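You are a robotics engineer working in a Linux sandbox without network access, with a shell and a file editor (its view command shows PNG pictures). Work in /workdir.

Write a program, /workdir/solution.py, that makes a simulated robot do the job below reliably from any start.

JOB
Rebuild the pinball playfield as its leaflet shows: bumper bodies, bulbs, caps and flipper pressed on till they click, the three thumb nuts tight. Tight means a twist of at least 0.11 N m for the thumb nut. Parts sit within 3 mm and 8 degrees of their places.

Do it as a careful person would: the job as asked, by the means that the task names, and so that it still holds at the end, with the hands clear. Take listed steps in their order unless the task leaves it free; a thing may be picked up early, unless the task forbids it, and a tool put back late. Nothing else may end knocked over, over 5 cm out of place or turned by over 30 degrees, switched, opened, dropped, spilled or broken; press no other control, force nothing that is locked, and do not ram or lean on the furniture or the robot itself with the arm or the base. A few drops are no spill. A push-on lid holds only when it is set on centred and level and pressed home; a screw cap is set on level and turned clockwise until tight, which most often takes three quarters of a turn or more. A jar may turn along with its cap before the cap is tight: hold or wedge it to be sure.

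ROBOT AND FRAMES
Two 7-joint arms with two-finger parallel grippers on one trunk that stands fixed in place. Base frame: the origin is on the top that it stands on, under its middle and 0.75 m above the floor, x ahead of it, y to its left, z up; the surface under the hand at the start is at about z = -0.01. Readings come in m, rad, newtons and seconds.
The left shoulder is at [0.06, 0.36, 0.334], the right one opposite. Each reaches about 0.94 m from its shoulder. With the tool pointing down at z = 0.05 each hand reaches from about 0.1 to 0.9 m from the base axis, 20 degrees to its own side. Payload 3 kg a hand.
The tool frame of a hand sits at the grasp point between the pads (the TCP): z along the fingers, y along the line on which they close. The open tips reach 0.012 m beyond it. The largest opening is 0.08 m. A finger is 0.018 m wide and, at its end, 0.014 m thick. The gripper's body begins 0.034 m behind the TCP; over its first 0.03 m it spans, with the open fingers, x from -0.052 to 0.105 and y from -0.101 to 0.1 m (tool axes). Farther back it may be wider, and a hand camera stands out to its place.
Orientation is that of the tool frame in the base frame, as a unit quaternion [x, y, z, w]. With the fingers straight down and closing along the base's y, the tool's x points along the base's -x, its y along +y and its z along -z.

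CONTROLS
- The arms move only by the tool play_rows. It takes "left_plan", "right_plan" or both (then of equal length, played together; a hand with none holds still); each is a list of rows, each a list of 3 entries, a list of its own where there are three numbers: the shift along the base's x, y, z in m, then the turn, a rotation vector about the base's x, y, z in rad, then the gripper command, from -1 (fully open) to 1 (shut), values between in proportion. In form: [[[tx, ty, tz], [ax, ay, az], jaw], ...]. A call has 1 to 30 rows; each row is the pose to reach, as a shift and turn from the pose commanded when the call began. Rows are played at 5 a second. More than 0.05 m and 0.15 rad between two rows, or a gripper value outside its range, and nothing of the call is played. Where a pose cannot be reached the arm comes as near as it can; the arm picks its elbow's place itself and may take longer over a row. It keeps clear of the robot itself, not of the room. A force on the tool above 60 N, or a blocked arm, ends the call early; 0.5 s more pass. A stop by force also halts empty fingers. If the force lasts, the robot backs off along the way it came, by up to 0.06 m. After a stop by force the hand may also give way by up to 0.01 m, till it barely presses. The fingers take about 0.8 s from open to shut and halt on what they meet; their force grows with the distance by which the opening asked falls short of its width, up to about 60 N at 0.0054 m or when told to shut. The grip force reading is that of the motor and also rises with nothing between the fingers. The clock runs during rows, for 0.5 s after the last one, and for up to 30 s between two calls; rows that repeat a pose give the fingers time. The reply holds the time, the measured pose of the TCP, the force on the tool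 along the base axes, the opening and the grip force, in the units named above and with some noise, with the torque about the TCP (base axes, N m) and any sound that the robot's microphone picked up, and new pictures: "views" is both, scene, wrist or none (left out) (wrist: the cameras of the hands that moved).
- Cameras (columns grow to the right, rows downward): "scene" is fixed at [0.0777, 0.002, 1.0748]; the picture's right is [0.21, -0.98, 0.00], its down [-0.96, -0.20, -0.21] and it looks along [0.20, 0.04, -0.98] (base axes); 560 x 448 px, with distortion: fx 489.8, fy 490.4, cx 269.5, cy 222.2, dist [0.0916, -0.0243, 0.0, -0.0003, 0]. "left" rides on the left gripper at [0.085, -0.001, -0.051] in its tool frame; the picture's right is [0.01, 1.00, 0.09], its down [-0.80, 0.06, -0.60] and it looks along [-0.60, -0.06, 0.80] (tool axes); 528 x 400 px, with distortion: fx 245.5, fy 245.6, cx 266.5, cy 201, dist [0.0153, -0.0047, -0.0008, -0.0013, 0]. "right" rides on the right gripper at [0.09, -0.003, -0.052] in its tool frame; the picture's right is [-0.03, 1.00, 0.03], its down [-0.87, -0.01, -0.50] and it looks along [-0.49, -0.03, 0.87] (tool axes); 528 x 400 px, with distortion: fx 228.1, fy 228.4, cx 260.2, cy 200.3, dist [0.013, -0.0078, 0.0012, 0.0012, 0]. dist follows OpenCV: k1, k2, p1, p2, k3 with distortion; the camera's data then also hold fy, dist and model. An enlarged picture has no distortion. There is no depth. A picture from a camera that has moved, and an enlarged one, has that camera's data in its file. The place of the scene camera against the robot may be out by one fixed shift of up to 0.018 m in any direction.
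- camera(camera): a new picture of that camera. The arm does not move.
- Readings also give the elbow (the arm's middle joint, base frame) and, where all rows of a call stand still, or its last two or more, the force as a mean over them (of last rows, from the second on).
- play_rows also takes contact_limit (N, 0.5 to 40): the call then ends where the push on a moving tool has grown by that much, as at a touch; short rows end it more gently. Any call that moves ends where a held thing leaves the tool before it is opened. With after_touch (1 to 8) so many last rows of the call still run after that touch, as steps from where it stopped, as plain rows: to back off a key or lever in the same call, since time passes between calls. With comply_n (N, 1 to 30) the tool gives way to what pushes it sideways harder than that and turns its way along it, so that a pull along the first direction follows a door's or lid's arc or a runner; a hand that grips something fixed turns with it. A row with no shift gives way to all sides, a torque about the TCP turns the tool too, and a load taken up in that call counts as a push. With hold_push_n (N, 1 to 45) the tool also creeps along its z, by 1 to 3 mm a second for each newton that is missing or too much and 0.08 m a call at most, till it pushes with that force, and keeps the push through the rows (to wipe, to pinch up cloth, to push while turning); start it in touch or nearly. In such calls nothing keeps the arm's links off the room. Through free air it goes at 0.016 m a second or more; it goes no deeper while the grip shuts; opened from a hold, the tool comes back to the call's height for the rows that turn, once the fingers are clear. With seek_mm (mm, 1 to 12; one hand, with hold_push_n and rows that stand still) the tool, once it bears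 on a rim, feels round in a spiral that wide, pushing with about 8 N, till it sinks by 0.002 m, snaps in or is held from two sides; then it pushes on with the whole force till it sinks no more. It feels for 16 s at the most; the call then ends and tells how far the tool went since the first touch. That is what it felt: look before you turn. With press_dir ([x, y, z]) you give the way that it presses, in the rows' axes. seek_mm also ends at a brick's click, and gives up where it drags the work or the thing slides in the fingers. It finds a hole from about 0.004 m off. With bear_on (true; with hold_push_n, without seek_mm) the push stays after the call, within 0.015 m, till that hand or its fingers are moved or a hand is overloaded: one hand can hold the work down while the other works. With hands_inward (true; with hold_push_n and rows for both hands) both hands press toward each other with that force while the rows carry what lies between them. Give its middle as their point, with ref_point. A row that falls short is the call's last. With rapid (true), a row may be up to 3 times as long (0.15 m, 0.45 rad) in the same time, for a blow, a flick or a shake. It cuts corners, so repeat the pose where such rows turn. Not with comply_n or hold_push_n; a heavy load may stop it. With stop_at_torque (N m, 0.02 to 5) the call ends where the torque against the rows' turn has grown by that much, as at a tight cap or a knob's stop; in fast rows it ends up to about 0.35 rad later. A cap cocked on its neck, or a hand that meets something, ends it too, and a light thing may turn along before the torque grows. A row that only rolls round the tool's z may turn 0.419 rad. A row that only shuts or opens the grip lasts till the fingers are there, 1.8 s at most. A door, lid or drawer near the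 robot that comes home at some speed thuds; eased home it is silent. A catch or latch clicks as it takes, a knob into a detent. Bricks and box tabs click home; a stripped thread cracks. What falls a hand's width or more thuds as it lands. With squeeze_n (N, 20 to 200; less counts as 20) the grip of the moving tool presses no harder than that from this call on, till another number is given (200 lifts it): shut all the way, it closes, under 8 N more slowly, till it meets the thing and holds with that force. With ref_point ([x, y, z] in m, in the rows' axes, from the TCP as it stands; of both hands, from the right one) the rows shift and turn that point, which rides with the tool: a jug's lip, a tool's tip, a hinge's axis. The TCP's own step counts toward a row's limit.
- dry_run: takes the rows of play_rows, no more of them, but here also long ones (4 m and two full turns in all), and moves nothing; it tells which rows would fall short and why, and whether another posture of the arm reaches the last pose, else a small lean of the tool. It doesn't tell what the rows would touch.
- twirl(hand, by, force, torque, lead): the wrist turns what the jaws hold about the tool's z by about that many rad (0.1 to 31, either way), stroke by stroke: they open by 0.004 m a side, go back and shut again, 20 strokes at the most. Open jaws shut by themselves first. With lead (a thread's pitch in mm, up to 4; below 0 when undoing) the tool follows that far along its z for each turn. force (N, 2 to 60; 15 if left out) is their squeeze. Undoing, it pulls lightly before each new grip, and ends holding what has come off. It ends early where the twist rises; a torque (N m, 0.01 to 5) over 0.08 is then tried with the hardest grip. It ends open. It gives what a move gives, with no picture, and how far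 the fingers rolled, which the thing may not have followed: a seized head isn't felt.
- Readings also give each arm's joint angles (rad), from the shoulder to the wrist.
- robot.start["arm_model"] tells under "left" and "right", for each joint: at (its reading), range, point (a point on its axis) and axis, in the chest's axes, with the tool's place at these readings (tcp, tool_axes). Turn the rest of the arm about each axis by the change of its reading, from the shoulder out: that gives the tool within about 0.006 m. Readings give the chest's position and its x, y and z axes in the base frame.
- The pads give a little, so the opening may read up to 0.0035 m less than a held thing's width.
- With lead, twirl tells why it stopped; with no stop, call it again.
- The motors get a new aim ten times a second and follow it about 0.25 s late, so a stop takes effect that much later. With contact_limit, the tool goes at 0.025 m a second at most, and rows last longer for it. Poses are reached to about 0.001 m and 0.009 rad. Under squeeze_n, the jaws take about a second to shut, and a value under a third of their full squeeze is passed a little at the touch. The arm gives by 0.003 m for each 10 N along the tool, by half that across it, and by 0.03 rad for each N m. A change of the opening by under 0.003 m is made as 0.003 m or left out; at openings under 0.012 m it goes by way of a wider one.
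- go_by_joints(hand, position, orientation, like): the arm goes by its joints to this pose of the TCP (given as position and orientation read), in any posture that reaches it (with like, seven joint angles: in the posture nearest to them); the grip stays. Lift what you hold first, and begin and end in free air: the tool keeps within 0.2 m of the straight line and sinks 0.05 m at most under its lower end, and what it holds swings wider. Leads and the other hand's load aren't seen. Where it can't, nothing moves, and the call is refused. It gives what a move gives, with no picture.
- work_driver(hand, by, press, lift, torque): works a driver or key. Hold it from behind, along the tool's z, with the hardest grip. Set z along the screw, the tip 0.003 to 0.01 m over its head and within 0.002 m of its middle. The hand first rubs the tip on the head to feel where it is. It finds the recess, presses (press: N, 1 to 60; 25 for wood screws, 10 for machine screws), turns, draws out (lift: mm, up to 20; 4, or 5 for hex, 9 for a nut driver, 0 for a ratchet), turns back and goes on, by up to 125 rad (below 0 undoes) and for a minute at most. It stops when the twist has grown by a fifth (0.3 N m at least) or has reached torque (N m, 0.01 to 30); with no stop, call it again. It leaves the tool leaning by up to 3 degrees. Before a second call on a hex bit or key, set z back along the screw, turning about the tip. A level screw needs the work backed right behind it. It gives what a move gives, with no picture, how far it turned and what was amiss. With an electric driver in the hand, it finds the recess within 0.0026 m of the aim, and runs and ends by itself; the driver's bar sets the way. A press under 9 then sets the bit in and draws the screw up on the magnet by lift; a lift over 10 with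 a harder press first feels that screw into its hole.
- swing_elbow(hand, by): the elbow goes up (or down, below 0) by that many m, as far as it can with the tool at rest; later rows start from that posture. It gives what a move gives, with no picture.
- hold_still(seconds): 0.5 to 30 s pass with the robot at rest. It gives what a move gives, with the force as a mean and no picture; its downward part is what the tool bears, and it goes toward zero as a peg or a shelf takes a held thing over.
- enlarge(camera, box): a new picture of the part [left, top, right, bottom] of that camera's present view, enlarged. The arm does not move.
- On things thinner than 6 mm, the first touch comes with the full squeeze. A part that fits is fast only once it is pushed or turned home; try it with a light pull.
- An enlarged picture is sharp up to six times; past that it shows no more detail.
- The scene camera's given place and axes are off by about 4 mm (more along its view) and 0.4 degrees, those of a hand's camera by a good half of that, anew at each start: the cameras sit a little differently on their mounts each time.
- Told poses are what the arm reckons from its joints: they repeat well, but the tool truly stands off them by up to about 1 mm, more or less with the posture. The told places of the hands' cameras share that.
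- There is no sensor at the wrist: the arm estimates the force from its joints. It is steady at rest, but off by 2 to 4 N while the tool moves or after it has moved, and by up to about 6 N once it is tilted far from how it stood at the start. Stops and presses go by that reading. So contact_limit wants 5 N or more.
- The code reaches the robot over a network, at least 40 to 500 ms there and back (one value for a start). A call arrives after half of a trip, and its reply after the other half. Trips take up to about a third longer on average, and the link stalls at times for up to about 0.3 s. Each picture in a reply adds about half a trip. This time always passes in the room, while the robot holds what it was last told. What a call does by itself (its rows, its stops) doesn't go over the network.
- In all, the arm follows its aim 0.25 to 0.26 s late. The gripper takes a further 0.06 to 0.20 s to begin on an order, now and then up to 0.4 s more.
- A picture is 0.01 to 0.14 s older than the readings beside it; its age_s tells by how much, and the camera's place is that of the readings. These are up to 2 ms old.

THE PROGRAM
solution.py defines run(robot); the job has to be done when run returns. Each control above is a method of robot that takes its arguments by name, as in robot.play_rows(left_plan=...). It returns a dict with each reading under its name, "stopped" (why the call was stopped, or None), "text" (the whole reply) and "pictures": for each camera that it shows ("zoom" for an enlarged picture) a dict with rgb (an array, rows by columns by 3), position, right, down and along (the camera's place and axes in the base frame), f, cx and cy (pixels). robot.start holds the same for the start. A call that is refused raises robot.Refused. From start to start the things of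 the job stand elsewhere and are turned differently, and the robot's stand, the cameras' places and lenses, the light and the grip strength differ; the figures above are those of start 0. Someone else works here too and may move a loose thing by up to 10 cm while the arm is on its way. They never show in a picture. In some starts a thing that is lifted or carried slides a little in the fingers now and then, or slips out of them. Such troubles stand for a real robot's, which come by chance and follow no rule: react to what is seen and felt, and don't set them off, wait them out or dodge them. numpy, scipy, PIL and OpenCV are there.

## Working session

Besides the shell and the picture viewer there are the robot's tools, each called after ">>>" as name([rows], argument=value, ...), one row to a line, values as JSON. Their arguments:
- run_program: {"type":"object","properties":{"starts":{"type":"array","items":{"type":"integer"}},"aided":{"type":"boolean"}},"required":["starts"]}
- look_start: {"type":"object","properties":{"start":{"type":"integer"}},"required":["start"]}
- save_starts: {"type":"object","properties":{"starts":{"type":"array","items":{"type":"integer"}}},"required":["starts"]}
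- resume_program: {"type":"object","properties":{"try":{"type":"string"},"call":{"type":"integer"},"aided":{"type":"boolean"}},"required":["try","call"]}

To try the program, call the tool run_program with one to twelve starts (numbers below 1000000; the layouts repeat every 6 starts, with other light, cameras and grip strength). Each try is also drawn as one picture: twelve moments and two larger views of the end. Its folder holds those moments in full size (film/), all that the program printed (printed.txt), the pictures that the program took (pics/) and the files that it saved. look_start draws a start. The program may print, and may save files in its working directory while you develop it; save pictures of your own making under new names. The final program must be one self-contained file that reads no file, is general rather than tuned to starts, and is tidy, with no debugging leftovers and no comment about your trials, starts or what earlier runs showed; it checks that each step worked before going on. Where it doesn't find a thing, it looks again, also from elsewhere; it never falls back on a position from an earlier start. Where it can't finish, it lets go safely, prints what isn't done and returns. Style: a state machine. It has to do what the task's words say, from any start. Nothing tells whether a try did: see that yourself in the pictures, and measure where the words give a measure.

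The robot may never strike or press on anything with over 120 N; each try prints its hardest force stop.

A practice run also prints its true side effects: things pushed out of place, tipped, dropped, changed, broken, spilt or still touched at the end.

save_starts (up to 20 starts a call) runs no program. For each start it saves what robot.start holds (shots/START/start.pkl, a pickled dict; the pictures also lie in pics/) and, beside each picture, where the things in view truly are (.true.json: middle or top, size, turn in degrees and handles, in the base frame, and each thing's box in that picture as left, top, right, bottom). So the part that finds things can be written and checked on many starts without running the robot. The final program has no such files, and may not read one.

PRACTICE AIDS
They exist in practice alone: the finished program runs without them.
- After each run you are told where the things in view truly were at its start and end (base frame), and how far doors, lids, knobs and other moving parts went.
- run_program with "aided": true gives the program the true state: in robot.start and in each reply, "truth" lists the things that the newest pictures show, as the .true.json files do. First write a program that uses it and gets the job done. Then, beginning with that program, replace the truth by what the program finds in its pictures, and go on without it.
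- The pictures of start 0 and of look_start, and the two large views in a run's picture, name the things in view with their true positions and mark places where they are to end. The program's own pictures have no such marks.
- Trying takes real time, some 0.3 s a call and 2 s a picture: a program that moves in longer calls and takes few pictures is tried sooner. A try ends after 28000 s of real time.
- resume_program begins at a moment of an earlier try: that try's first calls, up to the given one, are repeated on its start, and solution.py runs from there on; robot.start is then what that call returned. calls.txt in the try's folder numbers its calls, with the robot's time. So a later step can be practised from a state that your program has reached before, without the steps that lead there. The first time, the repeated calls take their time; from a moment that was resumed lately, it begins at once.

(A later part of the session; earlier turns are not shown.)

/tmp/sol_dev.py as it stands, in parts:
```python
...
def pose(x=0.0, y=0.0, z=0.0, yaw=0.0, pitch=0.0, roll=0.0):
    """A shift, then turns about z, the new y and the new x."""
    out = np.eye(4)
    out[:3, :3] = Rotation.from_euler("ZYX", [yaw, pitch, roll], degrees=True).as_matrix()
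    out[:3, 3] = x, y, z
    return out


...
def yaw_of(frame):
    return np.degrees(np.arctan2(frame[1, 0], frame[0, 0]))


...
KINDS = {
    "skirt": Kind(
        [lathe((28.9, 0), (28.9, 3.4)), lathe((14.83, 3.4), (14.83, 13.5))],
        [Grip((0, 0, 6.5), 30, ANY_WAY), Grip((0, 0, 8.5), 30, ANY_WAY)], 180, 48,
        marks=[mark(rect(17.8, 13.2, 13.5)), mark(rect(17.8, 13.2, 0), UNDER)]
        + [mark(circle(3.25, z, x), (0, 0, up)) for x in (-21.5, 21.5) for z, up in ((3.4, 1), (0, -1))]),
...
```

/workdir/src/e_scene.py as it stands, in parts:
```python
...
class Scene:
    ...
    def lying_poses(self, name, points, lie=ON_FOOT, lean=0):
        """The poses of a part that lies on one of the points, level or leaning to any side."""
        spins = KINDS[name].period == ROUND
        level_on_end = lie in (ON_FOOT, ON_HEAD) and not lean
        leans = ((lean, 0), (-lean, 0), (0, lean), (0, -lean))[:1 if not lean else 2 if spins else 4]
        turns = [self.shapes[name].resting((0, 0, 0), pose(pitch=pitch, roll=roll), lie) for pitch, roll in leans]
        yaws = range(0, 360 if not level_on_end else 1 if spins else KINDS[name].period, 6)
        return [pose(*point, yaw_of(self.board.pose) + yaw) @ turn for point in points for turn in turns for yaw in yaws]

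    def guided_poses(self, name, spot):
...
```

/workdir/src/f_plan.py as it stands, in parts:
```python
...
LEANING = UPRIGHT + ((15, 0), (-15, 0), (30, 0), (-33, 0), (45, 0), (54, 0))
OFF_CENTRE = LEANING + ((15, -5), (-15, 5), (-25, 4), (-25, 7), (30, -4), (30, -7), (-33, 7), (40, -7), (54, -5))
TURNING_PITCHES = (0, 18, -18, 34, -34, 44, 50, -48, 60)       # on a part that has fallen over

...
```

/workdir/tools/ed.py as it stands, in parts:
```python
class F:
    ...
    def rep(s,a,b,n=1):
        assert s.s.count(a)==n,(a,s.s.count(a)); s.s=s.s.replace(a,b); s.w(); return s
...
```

```bash
cd /workdir && cat src/d_arm.py; cat tools/t_.py; cat tools/rand.py | head -60
```

```text
# ---------------------------------------------------------------------------
# An arm with its gripper and camera
# ---------------------------------------------------------------------------

DOWN = pose(pitch=180)
TIP = 12                # from the TCP to the finger tips
PALM = 34               # and back to the gripper's body
GIVE = 0.3              # of the arm along the tool, in mm per newton
NATURAL_POSTURE = [-0.44, -0.3, 0.0, 2.4, 0.0, 1.0, -0.44]
FINGER = Shape([[rect(17.6, 14.5, z, 0, 7.25) for z in (-4, 11.5)],
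                [rect(26, 10, -40, 0, 32.5), rect(17.6, 6.5, -4, 0, 11.25)]])


class Trouble(Exception):
    """A step did not work."""


def box_points(x, y, z, spacing):
    axes = [np.linspace(*span, int(np.ceil((span[1] - span[0]) / spacing)) + 1) for span in (x, y, z)]
    grid = np.stack(np.meshgrid(*axes, indexing="ij"), -1)
    shell = np.ones(grid.shape[:3], bool)
    shell[1:-1, 1:-1, :-1] = False
    return grid[shell]


def camera_pose(picture):
    out = pose(*(1000 * np.asarray(picture["position"])))
    axes = np.array([picture["right"], picture["down"], picture["along"]]).T
    out[:3, :3] = Rotation.from_matrix(axes).as_matrix()
    return out


def line(start, goal, stride=45.0):
    """The poses of a straight move, close enough together to be played as rows."""
    six = np.r_[goal[:3, 3] - start[:3, 3], turn_between(start, goal)]
    n = int(max(norm(six[:3]) / stride, norm(six[3:]) / 0.13)) + 1
    return [twist(six * (i + 1) / n, start[:3, 3]) @ start for i in range(n)]


class Arm:
    def __init__(self, robot, name, sounds):
        self.robot, self.name, self.sounds = robot, name, sounds
        self.side = 1 if name == "left" else -1
        start = robot.start
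        joints = np.array([start["arm_model"][arm]["point"][0] for arm in ("left", "right")[::self.side]])
        self.shoulder, self.other_shoulder = 1000 * (start["chest position"] + joints @ start["chest axes"])
        self.home = self.from_polar((420, 25 * self.side, 360, 20 * self.side, 0, 0, 0))
        self._read(start)
        self.set_opening(self.width)
        self.lens = start["pictures"].get(name) or robot.camera(camera=name)["pictures"][name]
        self.mount = inv(self.tool) @ camera_pose(self.lens)
        self.correction = np.eye(4)
        self.finger_points = np.vstack([box_points((-9, 9), (0, 14.5), (-4, TIP), 3),
                                        box_points((-11, 11), (8, 23), (-17, -10), 4),
                                        box_points((-13, 13), (15, 34), (-34, -23), 4)])
        self.body_points = np.vstack([box_points((-22, 22), (-101, 101), (-48, -PALM), 5),
                                      box_points((-32, 32), (-103, 103), (-105, -48), 7),
                                      box_points((-52, -30), (-25, 25), (-85, -44), 5),
                                      apply(self.mount, box_points((-19, 19), (-12, 12), (-30, 2), 5)),
                                      box_points((30, 80), (-10, 10), (-95, -60), 7),
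                                      box_points((-50, 50), (-50, 50), (-260, -105), 14)])

    # Readings and calls

    def _read(self, reply):
        self.reply = reply
        self.tool = pose(*(1000 * np.asarray(reply[f"{self.name}_position"])))
        self.tool[:3, :3] = Rotation.from_quat(reply[f"{self.name}_orientation"]).as_matrix()
        self.force = np.asarray(reply[f"{self.name}_force"])
        self.width = 1000 * reply[f"{self.name}_grip_width"]
        self.joints = np.asarray(reply[f"{self.name}_joint angles"])
        self.stopped = reply["stopped"] or next((key for key in reply if "out of reach" in key), None)
        self.sounds += re.findall("snap|click|pop", str(reply.get("heard")))

    def call(self, control, **arguments):
        try:
            self._read(getattr(self.robot, control)(**arguments))
        except self.robot.Refused as refusal:
            raise Trouble(f"{control} was refused: {refusal}") from refusal

    def _rows(self, start, path):
        rows, last = [], np.zeros(3)
        for frame in path:
            turn = turn_between(start, frame)
            last = min((turn, turn - 2 * np.pi * unit(turn)), key=lambda way: norm(way - last))
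            rows.append([((frame[:3, 3] - start[:3, 3]) / 1000).tolist(), last.tolist(), float(self.jaw)])
        return {f"{self.name}_plan": rows}

    def play(self, path, **options):
        """Follow the poses; tells whether the hand got to the end without a stop."""
        start = self.tool
        for i in range(0, len(path), 30):
            self.call("play_rows", **self._rows(start, path[i:i + 30]), **options)
            if self.stopped:
                return False
            start = path[min(i + 29, len(path) - 1)]
        return True

    def move(self, goal, stride=45.0, **options):
        return self.play(line(self.tool, goal, stride), **options)

    def rise(self, height, stride=45.0, **options):
        return self.move(pose(z=height) @ self.tool, stride, **options)

    def turn_wrist(self, angle):
        """Roll the tool till the last joint reads this angle (rad)."""
        turn = self.side * (self.joints[6] - angle)
        self.play([self.tool @ twist((0, 0, 0, 0, 0, a)) for a in np.linspace(0, turn, int(abs(turn) / 0.14) + 2)])

    def unwind(self):
        """Go home by the joints, which brings the elbow and the wrist back to their natural posture."""
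        self.rise(max(0.0, self.home[2, 3] - self.tool[2, 3]))
        self.call("go_by_joints", hand=self.name, position=(self.home[:3, 3] / 1000).tolist(),
                  orientation=Rotation.from_matrix(self.home[:3, :3]).as_quat().tolist(), like=NATURAL_POSTURE)

    def stay(self, rows, **options):
        return self.play([self.tool] * rows, **options)

    def push(self, force, lean=0.0, **options):
        """Push down. Under load the arm gives outward, which a lean toward the shoulder cancels."""
        way = unit(np.r_[lean * unit(self.shoulder[:2] - self.tool[:2, 3]), -1])
        self.stay(8, hold_push_n=force, press_dir=way.tolist(), **options)

    def ease_off(self):
        """Take back a push, so that the hand doesn't spring forward when it opens."""
        for _ in range(3):
            if self.force[2] > 6:
                self.rise(GIVE * (self.force[2] - 4), 5.0)

    def set_opening(self, width):
        """The fingers go to this opening during the next rows."""
        self.jaw = float(np.clip(1 - width / 40, -1, 1))

    def can_follow(self, path):
        try:
            return "every row is in reach" in self.robot.dry_run(**self._rows(self.tool, path))["text"]
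        except self.robot.Refused:
            return False

    # Camera

    def look(self, point, half):
        """An enlarged view that shows half mm to each side of a point."""
        local = apply(inv(self.tool @ self.mount), point)
        size, f = np.array(self.lens["rgb"].shape[1::-1]), self.lens["f"] / max(local[2], 20.0)
        reach = size * np.clip(f * half / size[1], 1 / 12, 1 / 2)
        middle = np.clip((self.lens["cx"], self.lens["cy"]) + f * local[:2], reach, size - reach)
        box = [int(round(edge)) for edge in (*(middle - reach), *(middle + reach))]
        picture = self.robot.enlarge(camera=self.name, box=box)["pictures"]["zoom"]
        return View(picture, camera_pose(picture) @ self.correction)

    def aimed(self, point, distance, roll, tilt):
        """The tool pose that has a point in the clear part of the picture; roll is from mid-range."""
        sight = self.mount[:3, :3] @ unit(np.array([0.0, -0.3, 1.0]))
        tool = pose(*point)
        for _ in range(3):
            turned = pose(*point, yaw=self.easy_yaw(tool) + self.side * roll) @ DOWN @ pose(pitch=tilt)
            tool = turned @ pose(*(-distance * sight - self.mount[:3, 3]))
        return tool

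    def fingers(self):
        return [(FINGER, self.tool @ pose(yaw=yaw) @ pose(y=self.width / 2)) for yaw in (0, 180)]

    # Reach

    def bearing(self, tool):
        x, y = tool[:2, 3] - self.shoulder[:2]
        return np.degrees(np.arctan2(y, x))

    def easy_yaw(self, tool):
        """The yaw that leaves the last joint in the middle of its range at this place."""
        return self.bearing(tool) - 45 * self.side

    def to_polar(self, tool):
        """Distance and bearing from the shoulder, height, roll from mid-range, and the tool's lean."""
        lean = unit(np.cross((0, 0, -1), tool[:3, 2])) * np.arccos(np.clip(-tool[2, 2], -1, 1))
        upright = twist(np.r_[0, 0, 0, -lean]) @ tool @ DOWN
        return np.r_[norm(tool[:2, 3] - self.shoulder[:2]), self.bearing(tool), tool[2, 3],
                     wrap(yaw_of(upright) - self.easy_yaw(tool)), lean]

    def from_polar(self, polar):
        distance, bearing, z, roll = polar[:4]
        place = pose(*apply(pose(*self.shoulder[:2], yaw=bearing), (distance, 0, z)))
        return place @ twist(np.r_[0, 0, 0, polar[4:]]) @ pose(yaw=self.easy_yaw(place) + roll) @ DOWN

    def arc(self, start, goal, n):
        """Poses that swing round the shoulder and keep the last joint within its range."""
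        return [self.from_polar(p) for p in np.linspace(self.to_polar(start), self.to_polar(goal), n + 1)[1:]]

    def strain(self, tool):
        """A cost that grows toward the limits of the arm's reach and is infinite beyond them."""
        axis = tool[:3, 2]
        out = np.r_[tool[:2, 3] - 207 * axis[:2] - self.shoulder[:2], 0]
        wrist = tool[:3, 3] - 207 * axis - 88 * unit(out - axis * (out @ axis))
        gap = wrist - self.shoulder
        folded, stretched = norm(np.r_[gap[:2], max(gap[2], 0)]), norm(gap)
        crowded = norm(apply(tool, [(0, 0, -200), (0, 0, -260)])[:, :2] - self.other_shoulder[:2], axis=1).min()
        roll = abs(self.to_polar(tool)[3])
        excess = np.array([(280 - folded) / 58, (stretched - 630) / 75, (250 - crowded) / 70, (roll - 125) / 30])
        return np.inf if excess.max() > 1 else 4 * excess.clip(0).sum() + roll / 400


from offline import *
sc,s=load('023_29',646); part=sc.spares(LEAFLET_STEPS[18])[0]; T0=part.pose
def show():
    t=time.time(); P=Planner(sc,LEAFLET_STEPS[18],sc.arms[0],[]); ps=list(P.plans())
    if not ps: return 'NONE'
    p=ps[0]; return f'{len(ps)}:{p.arm.name[0]}{p.cost:.0f}/p{pitch_of(p).split(">")[0]}/s{norm(apply(p.hold,(0,0,4))[:2]):.0f}'+('D' if p.action==DRAG else '')
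print(show())
for x in (-60,60,95,110):
    print(x,end=': ')
    for d in (20,14,10,6,3,0,-4,-8):
        part.pose=sc.board.pose@pose(x*sc.scale,-100*sc.scale-d,-40*sc.scale); print(d,show(),end=' | ')
    print()
from offline import *
import re
NOM={'skirt':[(-310,-110),(-197,-46)],'body':[(-195,45),(-295,45)],'cap':[(-197,130),(-315,160)],'flipper':[(300,-45)],'post':[(-190,-175),(-110,-165),(-40,-190)],'nut':[(60,-180),(110,-150),(200,-125)],'shield':[(225,-20)]}
def layout(seed,arms):
    g=np.random.default_rng(seed); S=g.uniform(.92,1.08)
    sc=Scene(pose(g.uniform(345,405),g.uniform(-5,75),g.uniform(-12,0)+40*S,-90+g.uniform(-12,12)),S,arms); B=sc.board.pose@pose(z=-40*S)
    sc.things+=[Thing('leaflet',Shape(LEAFLET,(),1.05),B@pose(g.uniform(-150,0),187)),Thing('tray',Shape(TRAY,(),S),B@pose(255,65))]
    used={}
    for st in sorted(LEAFLET_STEPS,key=lambda s:s.name!='shield'):
        i=used[st.name]=used.get(st.name,-1)+1; sh=sc.shapes[st.name]
        if st.name in TRAY_SLOTS: T=sc.slots(st.name)[i]
        else:
            ter=sc.terrain()
            while True:
                T=B@pose(*(NOM[st.name][i]+g.uniform(-60,60,2)*(1.5 if st.name in('flipper','nut') else 1)),0,g.uniform(-10,10) if st.name=='shield' else g.uniform(40,100))
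                P=apply(T,sh.points)
                if st.name=='shield':
                    if ter.depth(P,1)>12: continue
                    opts=[]
                    for pi,ro in itertools.product(range(-14,15,2),range(-10,11,2)):
                        U=T@pose(0,0,0,0,pi,ro); U=pose(z=ter.depth(apply(U,sh.points),1))@U; opts.append((apply(U,(5,-10,0))[2],len(opts),U))
                    T=min(opts)[2]; break
                if ter.depth(apply(T,sh.points*(.85,.85,1)),1)<.1 and P[:,0].min()>(155 if abs(T[1,3])>230 else 115): break
        sc.things.append(Thing(st.name,sh,T,st.colour,True))
    return sc
if __name__=='__main__':
    arms=load('011_0')[0].arms; ims=[]
    for seed in range(int(sys.argv[1]),int(sys.argv[2])):
        sc=layout(seed,arms); im=top(sc); o=[x for x in simulate(sc,LEAFLET_STEPS) if 'NONE' in x or 'DRAG' in x or int(re.search(r':.(\d+)',x)[1])>17]
        print(seed,*o,flush=True)
        if any('NONE' in x for x in o): cv2.putText(im,str(seed),(5,15),0,.5,(0,0,0)); cv2.imwrite(f'/tmp/r{seed}.png',im[...,::-1])
```

```bash
cd /workdir && cat > tools/e_.py <<'EOF'
from ed import *
F('e_scene.py').rep('''        yaws = range(0, 360 if not level_on_end else 1 if spins else KINDS[name].period, 6)
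        return [pose(*point, yaw_of(self.board.pose) + yaw) @ turn for point in points for turn in turns for yaw in yaws]
''','''        yaws = yaw_of(self.board.pose) + np.arange(0, 360 if not level_on_end else 1 if spins else KINDS[name].period, 6)
        return [pose(*point, yaw) @ turn for point in points for turn in turns for yaw in yaws]
''')
F('e_scene.py').rep('''        yaws = yaw_of(self.board.pose) + np.arange(0, 360 if not level_on_end else 1 if spins else KINDS[name].period, 6)
''','''        period = 360 if not level_on_end else 1 if spins else KINDS[name].period
        yaws = yaw_of(self.board.pose) + np.arange(0, period, 6)
''')
F('f_plan.py').rep('''OFF_CENTRE = LEANING + ((15, -5), (-15, 5), (-25, 4), (-25, 7), (30, -4), (30, -7), (-33, 7), (40, -7), (54, -5))
''','''OFF_CENTRE = LEANING + ((15, -5), (-15, 5), (-15, 8), (-25, 4), (-25, 7), (-25, 9), (22, -8), (30, -4), (30, -7),
                        (-33, 7), (40, -7), (54, -5))
''')
EOF
python3 tools/e_.py && python3 tools/build.py && time python3 tools/t_.py
```

```text
1970 lines
5:l24/p-25/s9
-60: 20 22:r5/p-0/s0 | 14 22:r16/p-15/s5 | 10 13:r16/p-15/s5 | 6 8:r19/p-25/s4 | 3 4:r22/p45/s0 | 0 3:r24/p-25/s9 | -4 1:r33/p40/s7 | -8 NONE | 
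60: 20 17:l14/p30/s0 | 14 18:l19/p15/s5 | 10 14:l19/p30/s0 | 6 8:l19/p-25/s4 | 3 4:l22/p30/s4 | 0 4:l24/p-25/s9 | -4 NONE | -8 NONE | 
95: 20 16:l14/p30/s0 | 14 12:l19/p-25/s4 | 10 6:l22/p-25/s7 | 6 3:l29/p-25/s9 | 3 NONE | 0 NONE | -4 NONE | -8 NONE | 
110: 20 16:l14/p30/s0 | 14 15:l19/p-25/s4 | 10 6:l22/p-25/s7 | 6 3:l29/p-25/s9 | 3 NONE | 0 NONE | -4 NONE | -8 NONE | 
real	2m17.735s
user	2m17.398s
sys	0m0.117s
```

```bash
cd /workdir && cat tools/lg.sh; tools/lg.sh 023_29 640 720 200 | head -50; cat tools/build.py
```

```text
#!/bin/bash
# lg.sh 011_0 from to
r=runs/${1/_/_start}/log.txt
awk -v a=$2 -v b=$3 '/^ [0-9]+ /{n=$1} n>=a && n<=b' $r | grep -v "enlarge$" | sed -E 's/\{"(left|right) joints allow[^]]*\]'"'"',? ?/{/; s/\{.head pan[^}]*\}//; s/\{\}//; s/ +/ /g; s/(\.[0-9])[0-9]{3,}/\1/g' | cut -c1-${4:-230}
 640 t1156.2 play_ l (3, [0.6, 0.1, -2.0]) P [321.2, -95.8, 82.2] F [-3.8, 1.0, -1.5] w 29.6 
 641 t1206.9 twirl l {'by': 12.5, 'force': 20, 'torque': 0.16, 'lead': 1.0} P [321.1, -95.9, 80.6] F [-3.0, -0.4, 0.1] w 28.4 {'fingers rolled': '12.566', 'strokes': '6'} 
 642 t1207.7 play_ l (1, [0.4, 0.2, 0.6]) P [321.1, -95.7, 81.5] F [-3.3, -1.1, -1.4] w 28.4 
 643 t1220.2 twirl l {'by': 12.5, 'force': 20, 'torque': 0.16, 'lead': 1.0} P [321.1, -95.9, 81.2] F [-2.1, -0.2, -2.1] w 28.4 {'fingers rolled': '0.209', 'strokes': '2'} STOP the twist at the wrist r
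 644 t1221.4 play_ l (3, [0.0, 0.0, 25.0]) P [321.6, -95.9, 106.2] F [-0.7, 0.4, -0.6] w 28.4 
 645 t1226.9 play_ l (24, [0.0, 0.0, 0.0]) P [321.3, -96.2, 106.4] F [-2.1, -0.8, -0.1] w 28.4 
== verify brass nut at (107, -52) (after call 645)
 fit#159 nut 0.91 [321.37 -95.54 65.21 -79.44 0.29 -0.03] d [ 0. 0.35 -0.13 0.32 0.06 0. ]
 seated [-0.38 0.07 -0.13 0. 0.32 -0. ]
== choose brass nut at (70, -72) (after call 646)
 647 t1236.0 play_ l (21, [119.4, 633.7, 253.6]) P [440.0, 538.4, 360.2] F [-1.2, 0.5, -1.0] w 28.4 
!! choose: no hand can take the nut
== recover brass nut at (70, -72) (after call 647)
 648 t1236.8 play_ l (1, [0.0, 0.0, 0.0]) P [440.2, 538.1, 360.1] F [-1.3, 0.6, -1.0] w 28.4 
== choose brass nut at (70, -72) (after call 648)
== find_lost_part brass nut at (70, -72) (after call 648)
 649 dry every row is in reach
 650 t1242.6 play_ l (23, [-159.7, -675.3, -106.4]) P [280.0, -137.4, 253.5] F [-2.7, 0.8, 0.7] w 80.0 
 fit#160 nut 0.99 [262.57 -78.87 -10.51 -93.25 -0.43 0.93] d [ 0.18 -0.11 -0.21 -0.5 -0.9 1.19]
 653 dry every row is in reach
 654 t1245.2 play_ l (5, [1.4, -3.0, -82.9]) P [281.9, -140.8, 170.4] F [-1.9, 0.8, -0.9] w 80.0 
 fit#161 nut 1.00 [262.29 -78.62 -10.28 -92.8 -0.01 -0. ] d [-0.05 -0.12 0.02 -0.01 0. 1.63]
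 656 dry every row is in reach
 657 t1249.9 play_ l (7, [-35.3, 79.1, 10.3]) P [246.9, -60.9, 180.4] F [-1.7, 0.2, -0.4] w 80.0 
 fit#162 nut 0.94 [261.62 -77.67 -8.58 -91.95 0.03 -0.01] d [ 0.02 0.22 -0.3 0.04 0. 0.85]
 fit#163 nut 0.92 [262.18 -78.68 -10.57 -91.62 0. -0.03] d [ 0.56 -1.01 -1.99 -0.03 0.03 0.33]
 fit#164 nut 0.99 [262.3 -78.64 -10.54 -91.63 -0.01 -0.02] d [ 0.12 0.04 0.02 -0.02 -0.01 -0. ]
 fit#165 nut 0.94 [262.08 -78.69 -10.52 -91.63 0.01 0.03] d [-0.1 -0.01 0.04 0.01 -0.06 -0.01]
 fit#166 nut 0.93 [262.13 -78.71 -10.57 -91.58 -0.12 -0.25] d [ 0.16 -0.17 -0.37 -0.17 0.35 0.53]
 fit#167 nut 1.00 [262.25 -78.67 -10.54 -91.58 -0.17 -0.22] d [ 0.12 0.04 0.02 -0.05 -0.03 -0. ]
 fit#168 nut 0.94 [261.99 -78.49 -10.14 -40.28 -0.01 0.05] d [-0.55 1.32 3.74 1.16 1.93 -1.44]
 fit#169 nut 0.93 [262.11 -78.72 -10.57 -40.29 0.16 -0.39] d [ 0.17 -0.2 -0.42 -0.22 0.41 -0.01]
 fit#170 nut 0.99 [262.22 -78.68 -10.54 -40.28 0.15 -0.37] d [ 0.11 0.04 0.03 0. -0.01 0.01]
 fit#171 nut 0.92 [262. -78.73 -10.52 -40.29 0.14 -0.31] d [-0.12 -0.01 0.05 0.04 -0.07 0. ]
 fit#172 nut 0.72 [ 262.18 -78.7 3.02 87.42 -0.19 -179.79] d [ 0.16 -0.16 -0.39 0.02 0.11 1.03]
 fit#173 nut 0.76 [ 262.31 -78.66 2.83 87.42 -0.19 -179.73] d [ 0.13 0.04 -0.18 0.01 0.06 -0.01]
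 fit#174 nut 0.81 [ 262.09 -78.74 3.06 87.43 -0.33 -179.74] d [-0.1 -0.02 0.04 0.14 0.04 0. ]
 fit#175 nut 0.73 [262.2 -78.69 3.09 178.19 -0.6 179.74] d [ 0.17 -0.23 -0.41 -1.27 -0.19 0.43]
 fit#176 nut 0.75 [262.34 -78.64 2.89 178.19 -0.6 179.82] d [ 0.13 0.05 -0.2 -0.08 0. -0. ]
 fit#177 nut 0.78 [262.1 -78.72 3.1 178.2 -0.62 179.67] d [-0.1 -0.01 0.01 0.07 0.01 0.01]
 fit#178 nut 0.23 [257.1 -76.31 24.86 163.62 -70.13 11.17] d [ 1.43 0.1 -4.04 -1.11 0.05 -0.46]
 fit#179 nut 0.20 [257.1 -76.17 24.85 163.61 -70.15 11.1 ] d [-0. 0.13 -0.02 0.03 0.01 -0.08]
 fit#180 nut 0.28 [257.09 -76.31 24.88 163.61 -70.16 11.19] d [-0.01 -0. 0.02 0. 0.02 0. ]
== choose brass nut at (70, -72) (after call 658)
 659 dry every row is in reach
 plan 30.1 left SET DOWN [253.19 -78.43 6.63 178.37 29.97 -0.01] [ 311.37 89.3 49.91 -139.44 30. 0. ] cpu 1.1
== approach brass nut at (70, -72) (after call 659)
 660 t1258.5 play_ l (20, [6.3, -17.5, -40.9]) P [253.3, -79.1, 140.3] F [-3.0, 1.2, 0.0] w 32.2 
 fit#181 nut 0.91 [260.73 -78.33 -10.58 -91.62 0.04 -0.02] d [ 0.22 -0.13 -0.02 0.03 -0.02 -0. ]
 662 t1261.5 play_ l (10, [-1.6, 1.0, -114.8]) P [251.6, -77.7, 25.4] F [-1.3, 2.3, -1.3] w 32.2 
#!/usr/bin/env python3
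"""build.py [final] [hook=file] [resume=run:call]"""
import sys,glob,re,pickle,zlib,base64
a=dict(x.split('=') if '=' in x else (x,1) for x in sys.argv[1:])
src=''.join(open(f).read() for f in sorted(glob.glob('/workdir/src/[0a-y]_*.py')))
if 'final' not in a:
    job=src[src.index('class Job'):]
    defs=set(re.findall(r'    def (\w+)\(self\):',job))-set(re.findall(r'@property\n    def (\w+)',job))
    states=sorted(d for d in defs if re.search(r'self\.%s\b(?!\()'%d,job))
    res=''
    if 'resume' in a:
        run,n=a['resume'].split(':'); res=base64.b64encode(zlib.compress(pickle.dumps(pickle.load(open(glob.glob(f'/workdir/runs/{run}*/dbg.pkl')[0],'rb'))['snaps'][int(n)]))).decode()
    src+=f'\n_STATES={states}\n_RESUME="{res}"\n'+(open(a['hook']).read() if 'hook' in a else 'def _HOOK(job): pass\n')+open('/workdir/src/z_debug.py').read()
open('/workdir/solution.py','w').write(src); print(len(src.split('\n')),'lines')
```

```bash
cd /workdir && python3 tools/build.py resume=023_start29:646
```

```text
1970 lines
```

>>> resume_program(try="runs/023_start29", call=646, aided=true)

```text
start 29: the program ran to its end; ended at 1453 s after 53 calls; force stops 0; side effects: none; picture: runs/024_start29/film.png
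truly, at the start (base frame, m): bumper skirt middle [0.339, 0.216, -0.002], turned -80.0 degrees; bumper ring middle [0.516, -0.202, 0.027], turned -94.0 degrees; bumper skirt middle [0.254, 0.333, -0.002], turned -112.0 degrees; bumper ring middle [0.509, -0.299, 0.027], turned -94.0 degrees; green post middle [0.202, 0.254, 0.004], turned 98.0 degrees; green post middle [0.176, 0.153, 0.004], turned 63.0 degrees; green post middle [0.231, 0.184, 0.004], turned 71.0 degrees; slingshot shield middle [0.302, -0.201, 0.002], turned -89.0 degrees; purple target middle [0.428, -0.293, 0.021], turned -94.0 degrees; red bumper body middle [0.444, 0.23, 0.011], turned 75.0 degrees; white bulb middle [0.437, -0.17, 0.014], turned 86.0 degrees; red bumper cap middle [0.525, 0.203, 0.003], turned 94.0 degrees; blue bumper body middle [0.448, 0.316, 0.011], turned 78.0 degrees; white bulb middle [0.434, -0.218, 0.014], turned 86.0 degrees; blue bumper cap middle [0.535, 0.319, 0.003], turned 89.0 degrees; thumb nut middle [0.262, -0.079, -0.003], turned 59.0 degrees
truly, at the end (base frame, m): bumper skirt middle [0.436, 0.092, 0.041], turned -94.0 degrees; bumper ring middle [0.436, 0.092, 0.037], turned -94.0 degrees; bumper skirt middle [0.44, -0.008, 0.041], turned -94.0 degrees; bumper ring middle [0.439, -0.008, 0.037], turned -93.0 degrees; green post middle [0.303, -0.055, 0.047], turned 96.0 degrees; green post middle [0.39, -0.101, 0.047], turned 41.0 degrees; slingshot shield middle [0.347, -0.079, 0.063], turned -94.0 degrees; red bumper body middle [0.436, 0.091, 0.069], turned 59.0 degrees; red bumper cap middle [0.436, 0.091, 0.096], turned 80.0 degrees; blue bumper body middle [0.44, -0.008, 0.069], turned 31.0 degrees; blue bumper cap middle [0.44, -0.008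, 0.096], turned 43.0 degrees; thumb nut middle [0.303, -0.055, 0.072], turned 65.0 degrees; thumb nut middle [0.39, -0.101, 0.072], turned 103.0 degrees; thumb nut middle [0.321, -0.096, 0.072], turned 87.0 degrees; white flipper middle [0.319, 0.011, 0.046], turned -94.0 degrees; cream wheel middle [0.353, -0.597, 0.009], turned -82.0 degrees
calls 53 t 1452.9 cpu 6
```

```bash
cd /workdir && tools/lg.sh 024_29 0 25 190 | head -50
```

```text
 1 t1228.2 hold_ r {'seconds': 0.5} P [440.6, -537.7, 359.9] F [0.1, -0.3, 1.4] w 22.4 
== choose brass nut at (70, -72) (after call 1)
 2 dry every row is in reach
 plan 23.9 left SET DOWN [252.78 -77.24 6.61 -3.56 -24.88 -0.03] [327.45 83.68 49.7 25.56 -25. 0. ] cpu 2.3
== approach brass nut at (70, -72) (after call 2)
 3 t1233.6 play_ l (8, [-83.3, 19.8, 33.8]) P [236.7, -75.8, 139.1] F [0.0, -0.3, 0.5] w 32.4 
 fit#0 nut 0.93 [261.34 -78.36 -10.36 -93.57 -0.07 -0.2 ] d [ 1.33 -0.56 0.03 -0.03 0.08 0. ]
 5 t1236.6 play_ l (10, [-0.7, -1.0, -113.3]) P [236.6, -77.0, 26.6] F [0.3, 1.9, -0.6] w 32.4 
 fit#1 nut 0.87 [261.21 -78.08 -9.97 -93.57 -0.09 -0.26] d [-1.03 0.04 0.42 -0.05 0.14 -0. ]
 7 t1237.9 play_ l (1, [-0.7, 0.5, -7.4]) P [235.4, -76.7, 18.7] F [-2.6, 2.2, 0.7] w 32.4 
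== grip brass nut at (70, -72) (after call 7)
 8 t1239.1 play_ l (3, [0.5, 0.2, -11.6]) {'contact_limit': 9} P [236.5, -76.1, 6.9] F [-5.0, 1.0, 2.0] w 32.4 
 9 t1241.3 play_ l (8, [14.1, -1.3, 0.2]) {'contact_limit': 7} P [250.6, -77.7, 7.1] F [-4.5, 0.9, -1.3] w 32.4 
 10 t1242.6 play_ l (2, [0.0, 0.0, 0.0]) {'squeeze_n': 200} P [250.6, -77.7, 7.0] F [-4.6, 0.9, -1.5] w 16.6 
 11 t1244.6 play_ l (7, [-12.5, 1.0, 1.5]) {'contact_limit': 15} P [237.9, -76.4, 8.5] F [-0.6, 0.4, -2.7] w 16.6 
 12 t1246.0 play_ l (4, [0.0, 0.0, 18.0]) {'contact_limit': 40} P [238.1, -75.9, 26.7] F [-2.6, -0.1, -3.2] w 16.6 
 13 t1246.8 play_ l (1, [0.0, 0.0, 0.0]) P [238.0, -76.1, 26.8] F [-2.5, -0.2, -2.9] w 16.8 
== carry brass nut at (70, -72) (after call 13)
 14 t1249.6 play_ l (10, [89.5, 159.7, 119.2]) P [327.1, 83.6, 146.2] F [-1.6, 0.0, -0.6] w 16.8 
 fit#2 nut 0.89 [ 2.36 -0.26 -19.73 -90.24 -0.28 -25. ] d [-0.18 -0.24 0.12 -0.17 0.01 0. ]
 held True [ 0.09 -0.24 -0.06 0.11 -0.02 -0. ]
== set_down brass nut at (70, -72) (after call 15)
 16 t1252.5 play_ l (8, [0.4, 0.3, -84.6]) P [327.6, 83.2, 61.4] F [-1.2, 0.0, -1.1] w 16.8 
== sink_in brass nut at (70, -72) (after call 16)
 17 t1253.7 play_ l (3, [0.0, 0.0, -6.8]) {'contact_limit': 8} P [327.6, 83.6, 54.8] F [-3.1, -1.2, 0.3] w 16.8 
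 18 t1256.1 play_ l (8, [0.0, 0.0, -7.2]) {'contact_limit': 8} P [327.4, 83.2, 49.9] F [-4.1, -1.1, 0.6] w 16.8 STOP stopped in row 8 (left hand): contact
 19 t1258.3 play_ l (8, [0.0, 0.0, 0.0]) {'hold_push_n': 12, 'press_dir': [-0.0, 0.0, -1.0]} P [327.5, 83.1, 49.9] F [-4.0, 0.8, 11.4] w 16.8 
 off [ 0.75 -0.28 0.3 0.15 -0.21 0.13]
 20 t1259.2 play_ l (1, [0.0, 0.0, 2.2]) P [327.2, 83.4, 49.9] F [-3.1, -1.6, 3.5] w 16.8 
 21 t1260.8 play_ l (2, [0.0, 0.0, 0.0]) P [327.2, 83.4, 49.9] F [-3.5, -0.8, 0.0] w 24.8 
 22 t1262.0 play_ l (3, [0.0, 0.0, 25.0]) P [327.7, 84.1, 73.3] F [-2.1, -2.0, -0.4] w 24.8 
== choose brass nut at (70, -72) (after call 22)
 23 dry every row is in reach
 plan 2.3 left MOUNT [336.83 87.79 49.32 -34.53 -0.29 -0.03] [302.28 -54.62 81.28 -49.44 -0. 0. ] cpu 0.1
== approach brass nut at (70, -72) (after call 23)
 24 t1265.5 play_ l (13, [9.1, 3.7, 67.8]) P [336.4, 87.4, 140.9] F [-3.1, -0.8, 0.4] w 32.8 
 fit#3 nut 0.89 [337.52 88.72 32.97 -64.53 -0.19 0.07] d [ 0.02 0.17 -0.05 0.05 0.07 0. ]
```

```bash
cd /workdir && tools/lg.sh 023_32 125 165 200 | grep -v "fit#" | head -50; python3 tools/build.py resume=023_start32:131
```

```text
 125 t203.6 play_ r (8, [0.0, 0.0, 0.0]) {'hold_push_n': 12, 'press_dir': [-0.0, -0.0, -1.0]} P [384.0, 150.7, 61.6] F [1.3, 1.4, 9.3] w 29.0 
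 off [-0.62 0.75 0.7 0.01 -0.22 0.18]
 126 t204.6 play_ r (1, [0.0, 0.0, 1.6]) P [384.3, 149.9, 61.5] F [0.2, -3.2, 7.5] w 29.0 
 127 t205.5 play_ r (1, [0.0, 0.0, 1.0]) P [384.3, 149.9, 61.5] F [0.3, -3.3, 8.2] w 28.8 
 128 t206.5 play_ r (1, [0.0, 0.0, 1.3]) P [383.8, 150.0, 61.4] F [1.9, -2.5, 4.8] w 29.0 
 129 t207.8 play_ r (2, [0.0, 0.0, 0.0]) P [383.6, 150.0, 60.0] F [1.2, -2.2, -0.9] w 37.0 
 130 t209.2 play_ r (3, [0.0, 0.0, 25.0]) P [383.2, 149.6, 85.1] F [0.2, -0.3, 0.1] w 37.0 
== verify yellow skirt at (-75, 42) (after call 130)
 seated [-0.47 -0.02 0.08 0.65 -0.13 -0.15]
== choose yellow skirt at (17, 52) (after call 131)
 132 dry right hand would fall short: row 7, 8, 9, 10 (row 7: the arm would meet the other arm; short by 0.045 m and 0.401 rad; another posture of the arm reaches the last pose)
 133 dry right hand would fall short: row 8 (row 8: the arm would meet the robot's body; short by 0.034 m and 0.0 rad; another posture of the arm reaches the last pose)
 134 dry right hand would fall short: row 8 (row 8: the arm would meet the robot's body; short by 0.034 m and 0.0 rad; another posture of the arm reaches the last pose)
 135 dry right hand would fall short: row 7, 8, 9 (row 7: the arm would meet the other arm; short by 0.042 m and 0.349 rad; another posture of the arm reaches the last pose)
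 136 dry right hand would fall short: row 7, 8, 9 (row 7: the arm would meet the other arm; short by 0.051 m and 0.506 rad; another posture of the arm reaches the last pose)
 137 t218.6 play_ r (22, [57.4, -687.1, 274.9]) P [440.6, -537.1, 359.8] F [0.8, -0.8, 0.6] w 37.0 
 138 dry every row is in reach
 plan 25.8 left MOUNT [190.96 357.31 19.39 -10.92 54. -0. ] [ 409.42 53.86 61.34 -124.52 54. 0. ] cpu 2.6
== approach yellow skirt at (17, 52) (after call 138)
 139 t222.4 play_ l (12, [-249.0, -180.4, -218.0]) P [191.0, 357.0, 142.6] F [0.0, 0.8, 1.1] w 44.0 
 141 t225.6 play_ l (10, [-0.2, -0.4, -108.3]) P [191.2, 357.1, 33.3] F [0.5, -1.9, 0.0] w 44.0 
 143 t227.1 play_ l (1, [-0.2, -0.0, -6.0]) P [190.4, 357.3, 27.4] F [-1.2, -0.9, 0.7] w 44.0 
== grip yellow skirt at (17, 52) (after call 143)
 144 t228.2 play_ l (2, [0.6, -0.2, -8.1]) {'contact_limit': 9} P [191.5, 357.0, 19.7] F [-0.2, -1.0, -1.0] w 44.0 
 145 t230.1 play_ l (2, [0.0, 0.0, 0.0]) {'squeeze_n': 200} P [191.6, 356.9, 19.5] F [-0.4, 0.0, 1.4] w 29.8 
 146 t231.7 play_ l (4, [0.0, 0.0, 18.0]) {'contact_limit': 40} P [191.5, 356.9, 37.8] F [2.4, -2.0, -0.8] w 29.8 
 147 t232.6 play_ l (1, [0.0, 0.0, 0.0]) P [191.4, 356.8, 37.8] F [2.4, -2.1, -0.7] w 29.8 
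== carry yellow skirt at (17, 52) (after call 147)
 148 t237.7 play_ l (21, [217.8, -303.6, 118.2]) P [409.8, 52.8, 155.9] F [-0.2, 0.3, -1.8] w 29.8 
 held True [-0.1 -0.19 -0.56 0.06 -7.9 -0.39]
== change_grip yellow skirt at (17, 52) (after call 149)
!! change_grip: there is no room to set the skirt down
== recover yellow skirt at (17, 52) (after call 149)
 150 t240.5 play_ l (1, [0.0, 0.0, 4.0]) P [409.4, 53.2, 160.0] F [-3.0, -2.2, -1.4] w 29.8 
== carry yellow skirt at (17, 52) (after call 150)
 151 t242.3 play_ l (5, [-0.8, -1.2, -4.8]) P [408.4, 52.0, 155.0] F [-1.5, 0.4, -1.0] w 29.8 
 held True [-0.2 0.33 0.05 -0.09 -0.6 -0.12]
== align yellow skirt at (17, 52) (after call 152)
 153 t244.2 play_ l (2, [-0.1, 0.0, -23.8]) P [408.1, 52.2, 130.7] F [-0.5, -1.5, -1.5] w 29.8 
 154 t245.6 play_ l (3, [0.2, -0.2, -11.5]) {'contact_limit': 8} P [408.5, 52.2, 119.8] F [-0.6, -0.5, -1.8] w 29.8 
 held True [ 0.31 0.17 -0.18 0.05 0.02 0.15]
 157 t248.4 play_ l (3, [-0.4, 0.1, -4.7]) P [408.4, 51.7, 115.1] F [-0.5, -0.4, -0.8] w 29.8 
 158 t249.6 play_ l (2, [-0.3, 0.6, -2.0]) P [408.6, 52.5, 113.5] F [-0.4, 1.3, -1.7] w 29.8 
 off [-0.23 0.52 52.79 -0.07 0.5 0.03]
== insert yellow skirt at (17, 52) (after call 158)
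== sink_in yellow skirt at (17, 52) (after call 158)
 159 t254.3 play_ l (20, [0.0, 0.0, -47.8]) {'contact_limit': 8} P [407.9, 52.6, 66.0] F [-0.4, 1.9, 1.8] w 29.8 
 160 t255.8 play_ l (8, [0.0, 0.0, -7.3]) {'contact_limit': 8} P [408.2, 52.6, 65.5] F [-1.5, 1.8, 1.6] w 29.8 STOP stopped in row 4 (left hand): contact
 161 t258.2 play_ l (8, [0.0, 0.0, 0.0]) {'hold_push_n': 12, 'press_dir': [-0.0, 0.0, -1.0]} P [408.2, 52.9, 64.9] F [-0.3, 1.2, 12.4] w 29.8 
 162 t275.2 play_ l (8, [0.0, 0.0, 0.0]) {'hold_push_n': 12, 'press_dir': [-0.0, 0.0, -1.0], 'seek_mm': 2.5} P [408.5, 51.3, 68.3] F [-7.9, -0.7, 6.8] w 29.8 {'the left tool went since the first touch
1970 lines
```

>>> resume_program(try="runs/023_start32", call=131, aided=true)

```text
start 32: the program ran to its end; ended at 546 s after 200 calls; force stops 0; side effects: pin ring0 was dropped, not set down; picture: runs/025_start32/film.png
truly, at the start (base frame, m): bumper skirt middle [0.267, 0.253, 0.006], turned -59.0 degrees; bumper ring middle [0.534, -0.113, 0.034], turned -79.0 degrees; bumper skirt middle [0.187, 0.358, 0.006], turned -146.0 degrees; bumper ring middle [0.551, -0.206, 0.034], turned -79.0 degrees; green post middle [0.152, 0.215, 0.012], turned 69.0 degrees; green post middle [0.184, 0.076, 0.012], turned 74.0 degrees; green post middle [0.141, 0.116, 0.012], turned 96.0 degrees; slingshot shield middle [0.37, -0.163, 0.011], turned -76.0 degrees; purple target middle [0.474, -0.22, 0.028], turned -79.0 degrees; red bumper body middle [0.355, 0.27, 0.019], turned 117.0 degrees; white bulb middle [0.452, -0.102, 0.022], turned 101.0 degrees; red bumper cap middle [0.444, 0.298, 0.01], turned 95.0 degrees; blue bumper body middle [0.338, 0.378, 0.019], turned 91.0 degrees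; white bulb middle [0.461, -0.148, 0.022], turned 101.0 degrees; blue bumper cap middle [0.442, 0.428, 0.01], turned 77.0 degrees; white flipper middle [0.36, -0.249, 0.01], turned -5.0 degrees
truly, at the end (base frame, m): bumper skirt middle [0.383, 0.149, 0.047], turned -79.0 degrees; bumper ring middle [0.459, 0.127, 0.014], turned -121.0 degrees; bumper skirt middle [0.411, 0.057, 0.047], turned 100.0 degrees; bumper ring middle [0.384, 0.15, 0.044], turned -79.0 degrees; green post middle [0.152, 0.215, 0.012], turned 69.0 degrees; green post middle [0.184, 0.076, 0.012], turned 74.0 degrees; green post middle [0.141, 0.116, 0.012], turned 96.0 degrees; slingshot shield middle [0.37, -0.163, 0.011], turned -76.0 degrees; purple target middle [0.474, -0.22, 0.028], turned -79.0 degrees; red bumper body middle [0.355, 0.27, 0.019], turned 117.0 degrees; red bumper cap middle [0.444, 0.298, 0.01], turned 95.0 degrees; blue bumper body middle [0.338, 0.378, 0.019], turned 91.0 degrees; white bulb middle [0.461, -0.148, 0.022], turned 101.0 degrees; blue bumper cap middle [0.442, 0.428, 0.01], turned 77.0 degrees; white flipper middle [0.36, -0.249, 0.01], turned -5.0 degrees; cream wheel middle [0.479, -0.535, 0.017], turned -67.0 degrees
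[93] verify: the ring is not in its seat
[172] choose: no hand can take the ring
[186] choose: no hand can take the ring
[198] choose: no hand can take the ring
[200] not done: chrome ring at (17, 52)
calls 200 t 546.2 cpu 90
```

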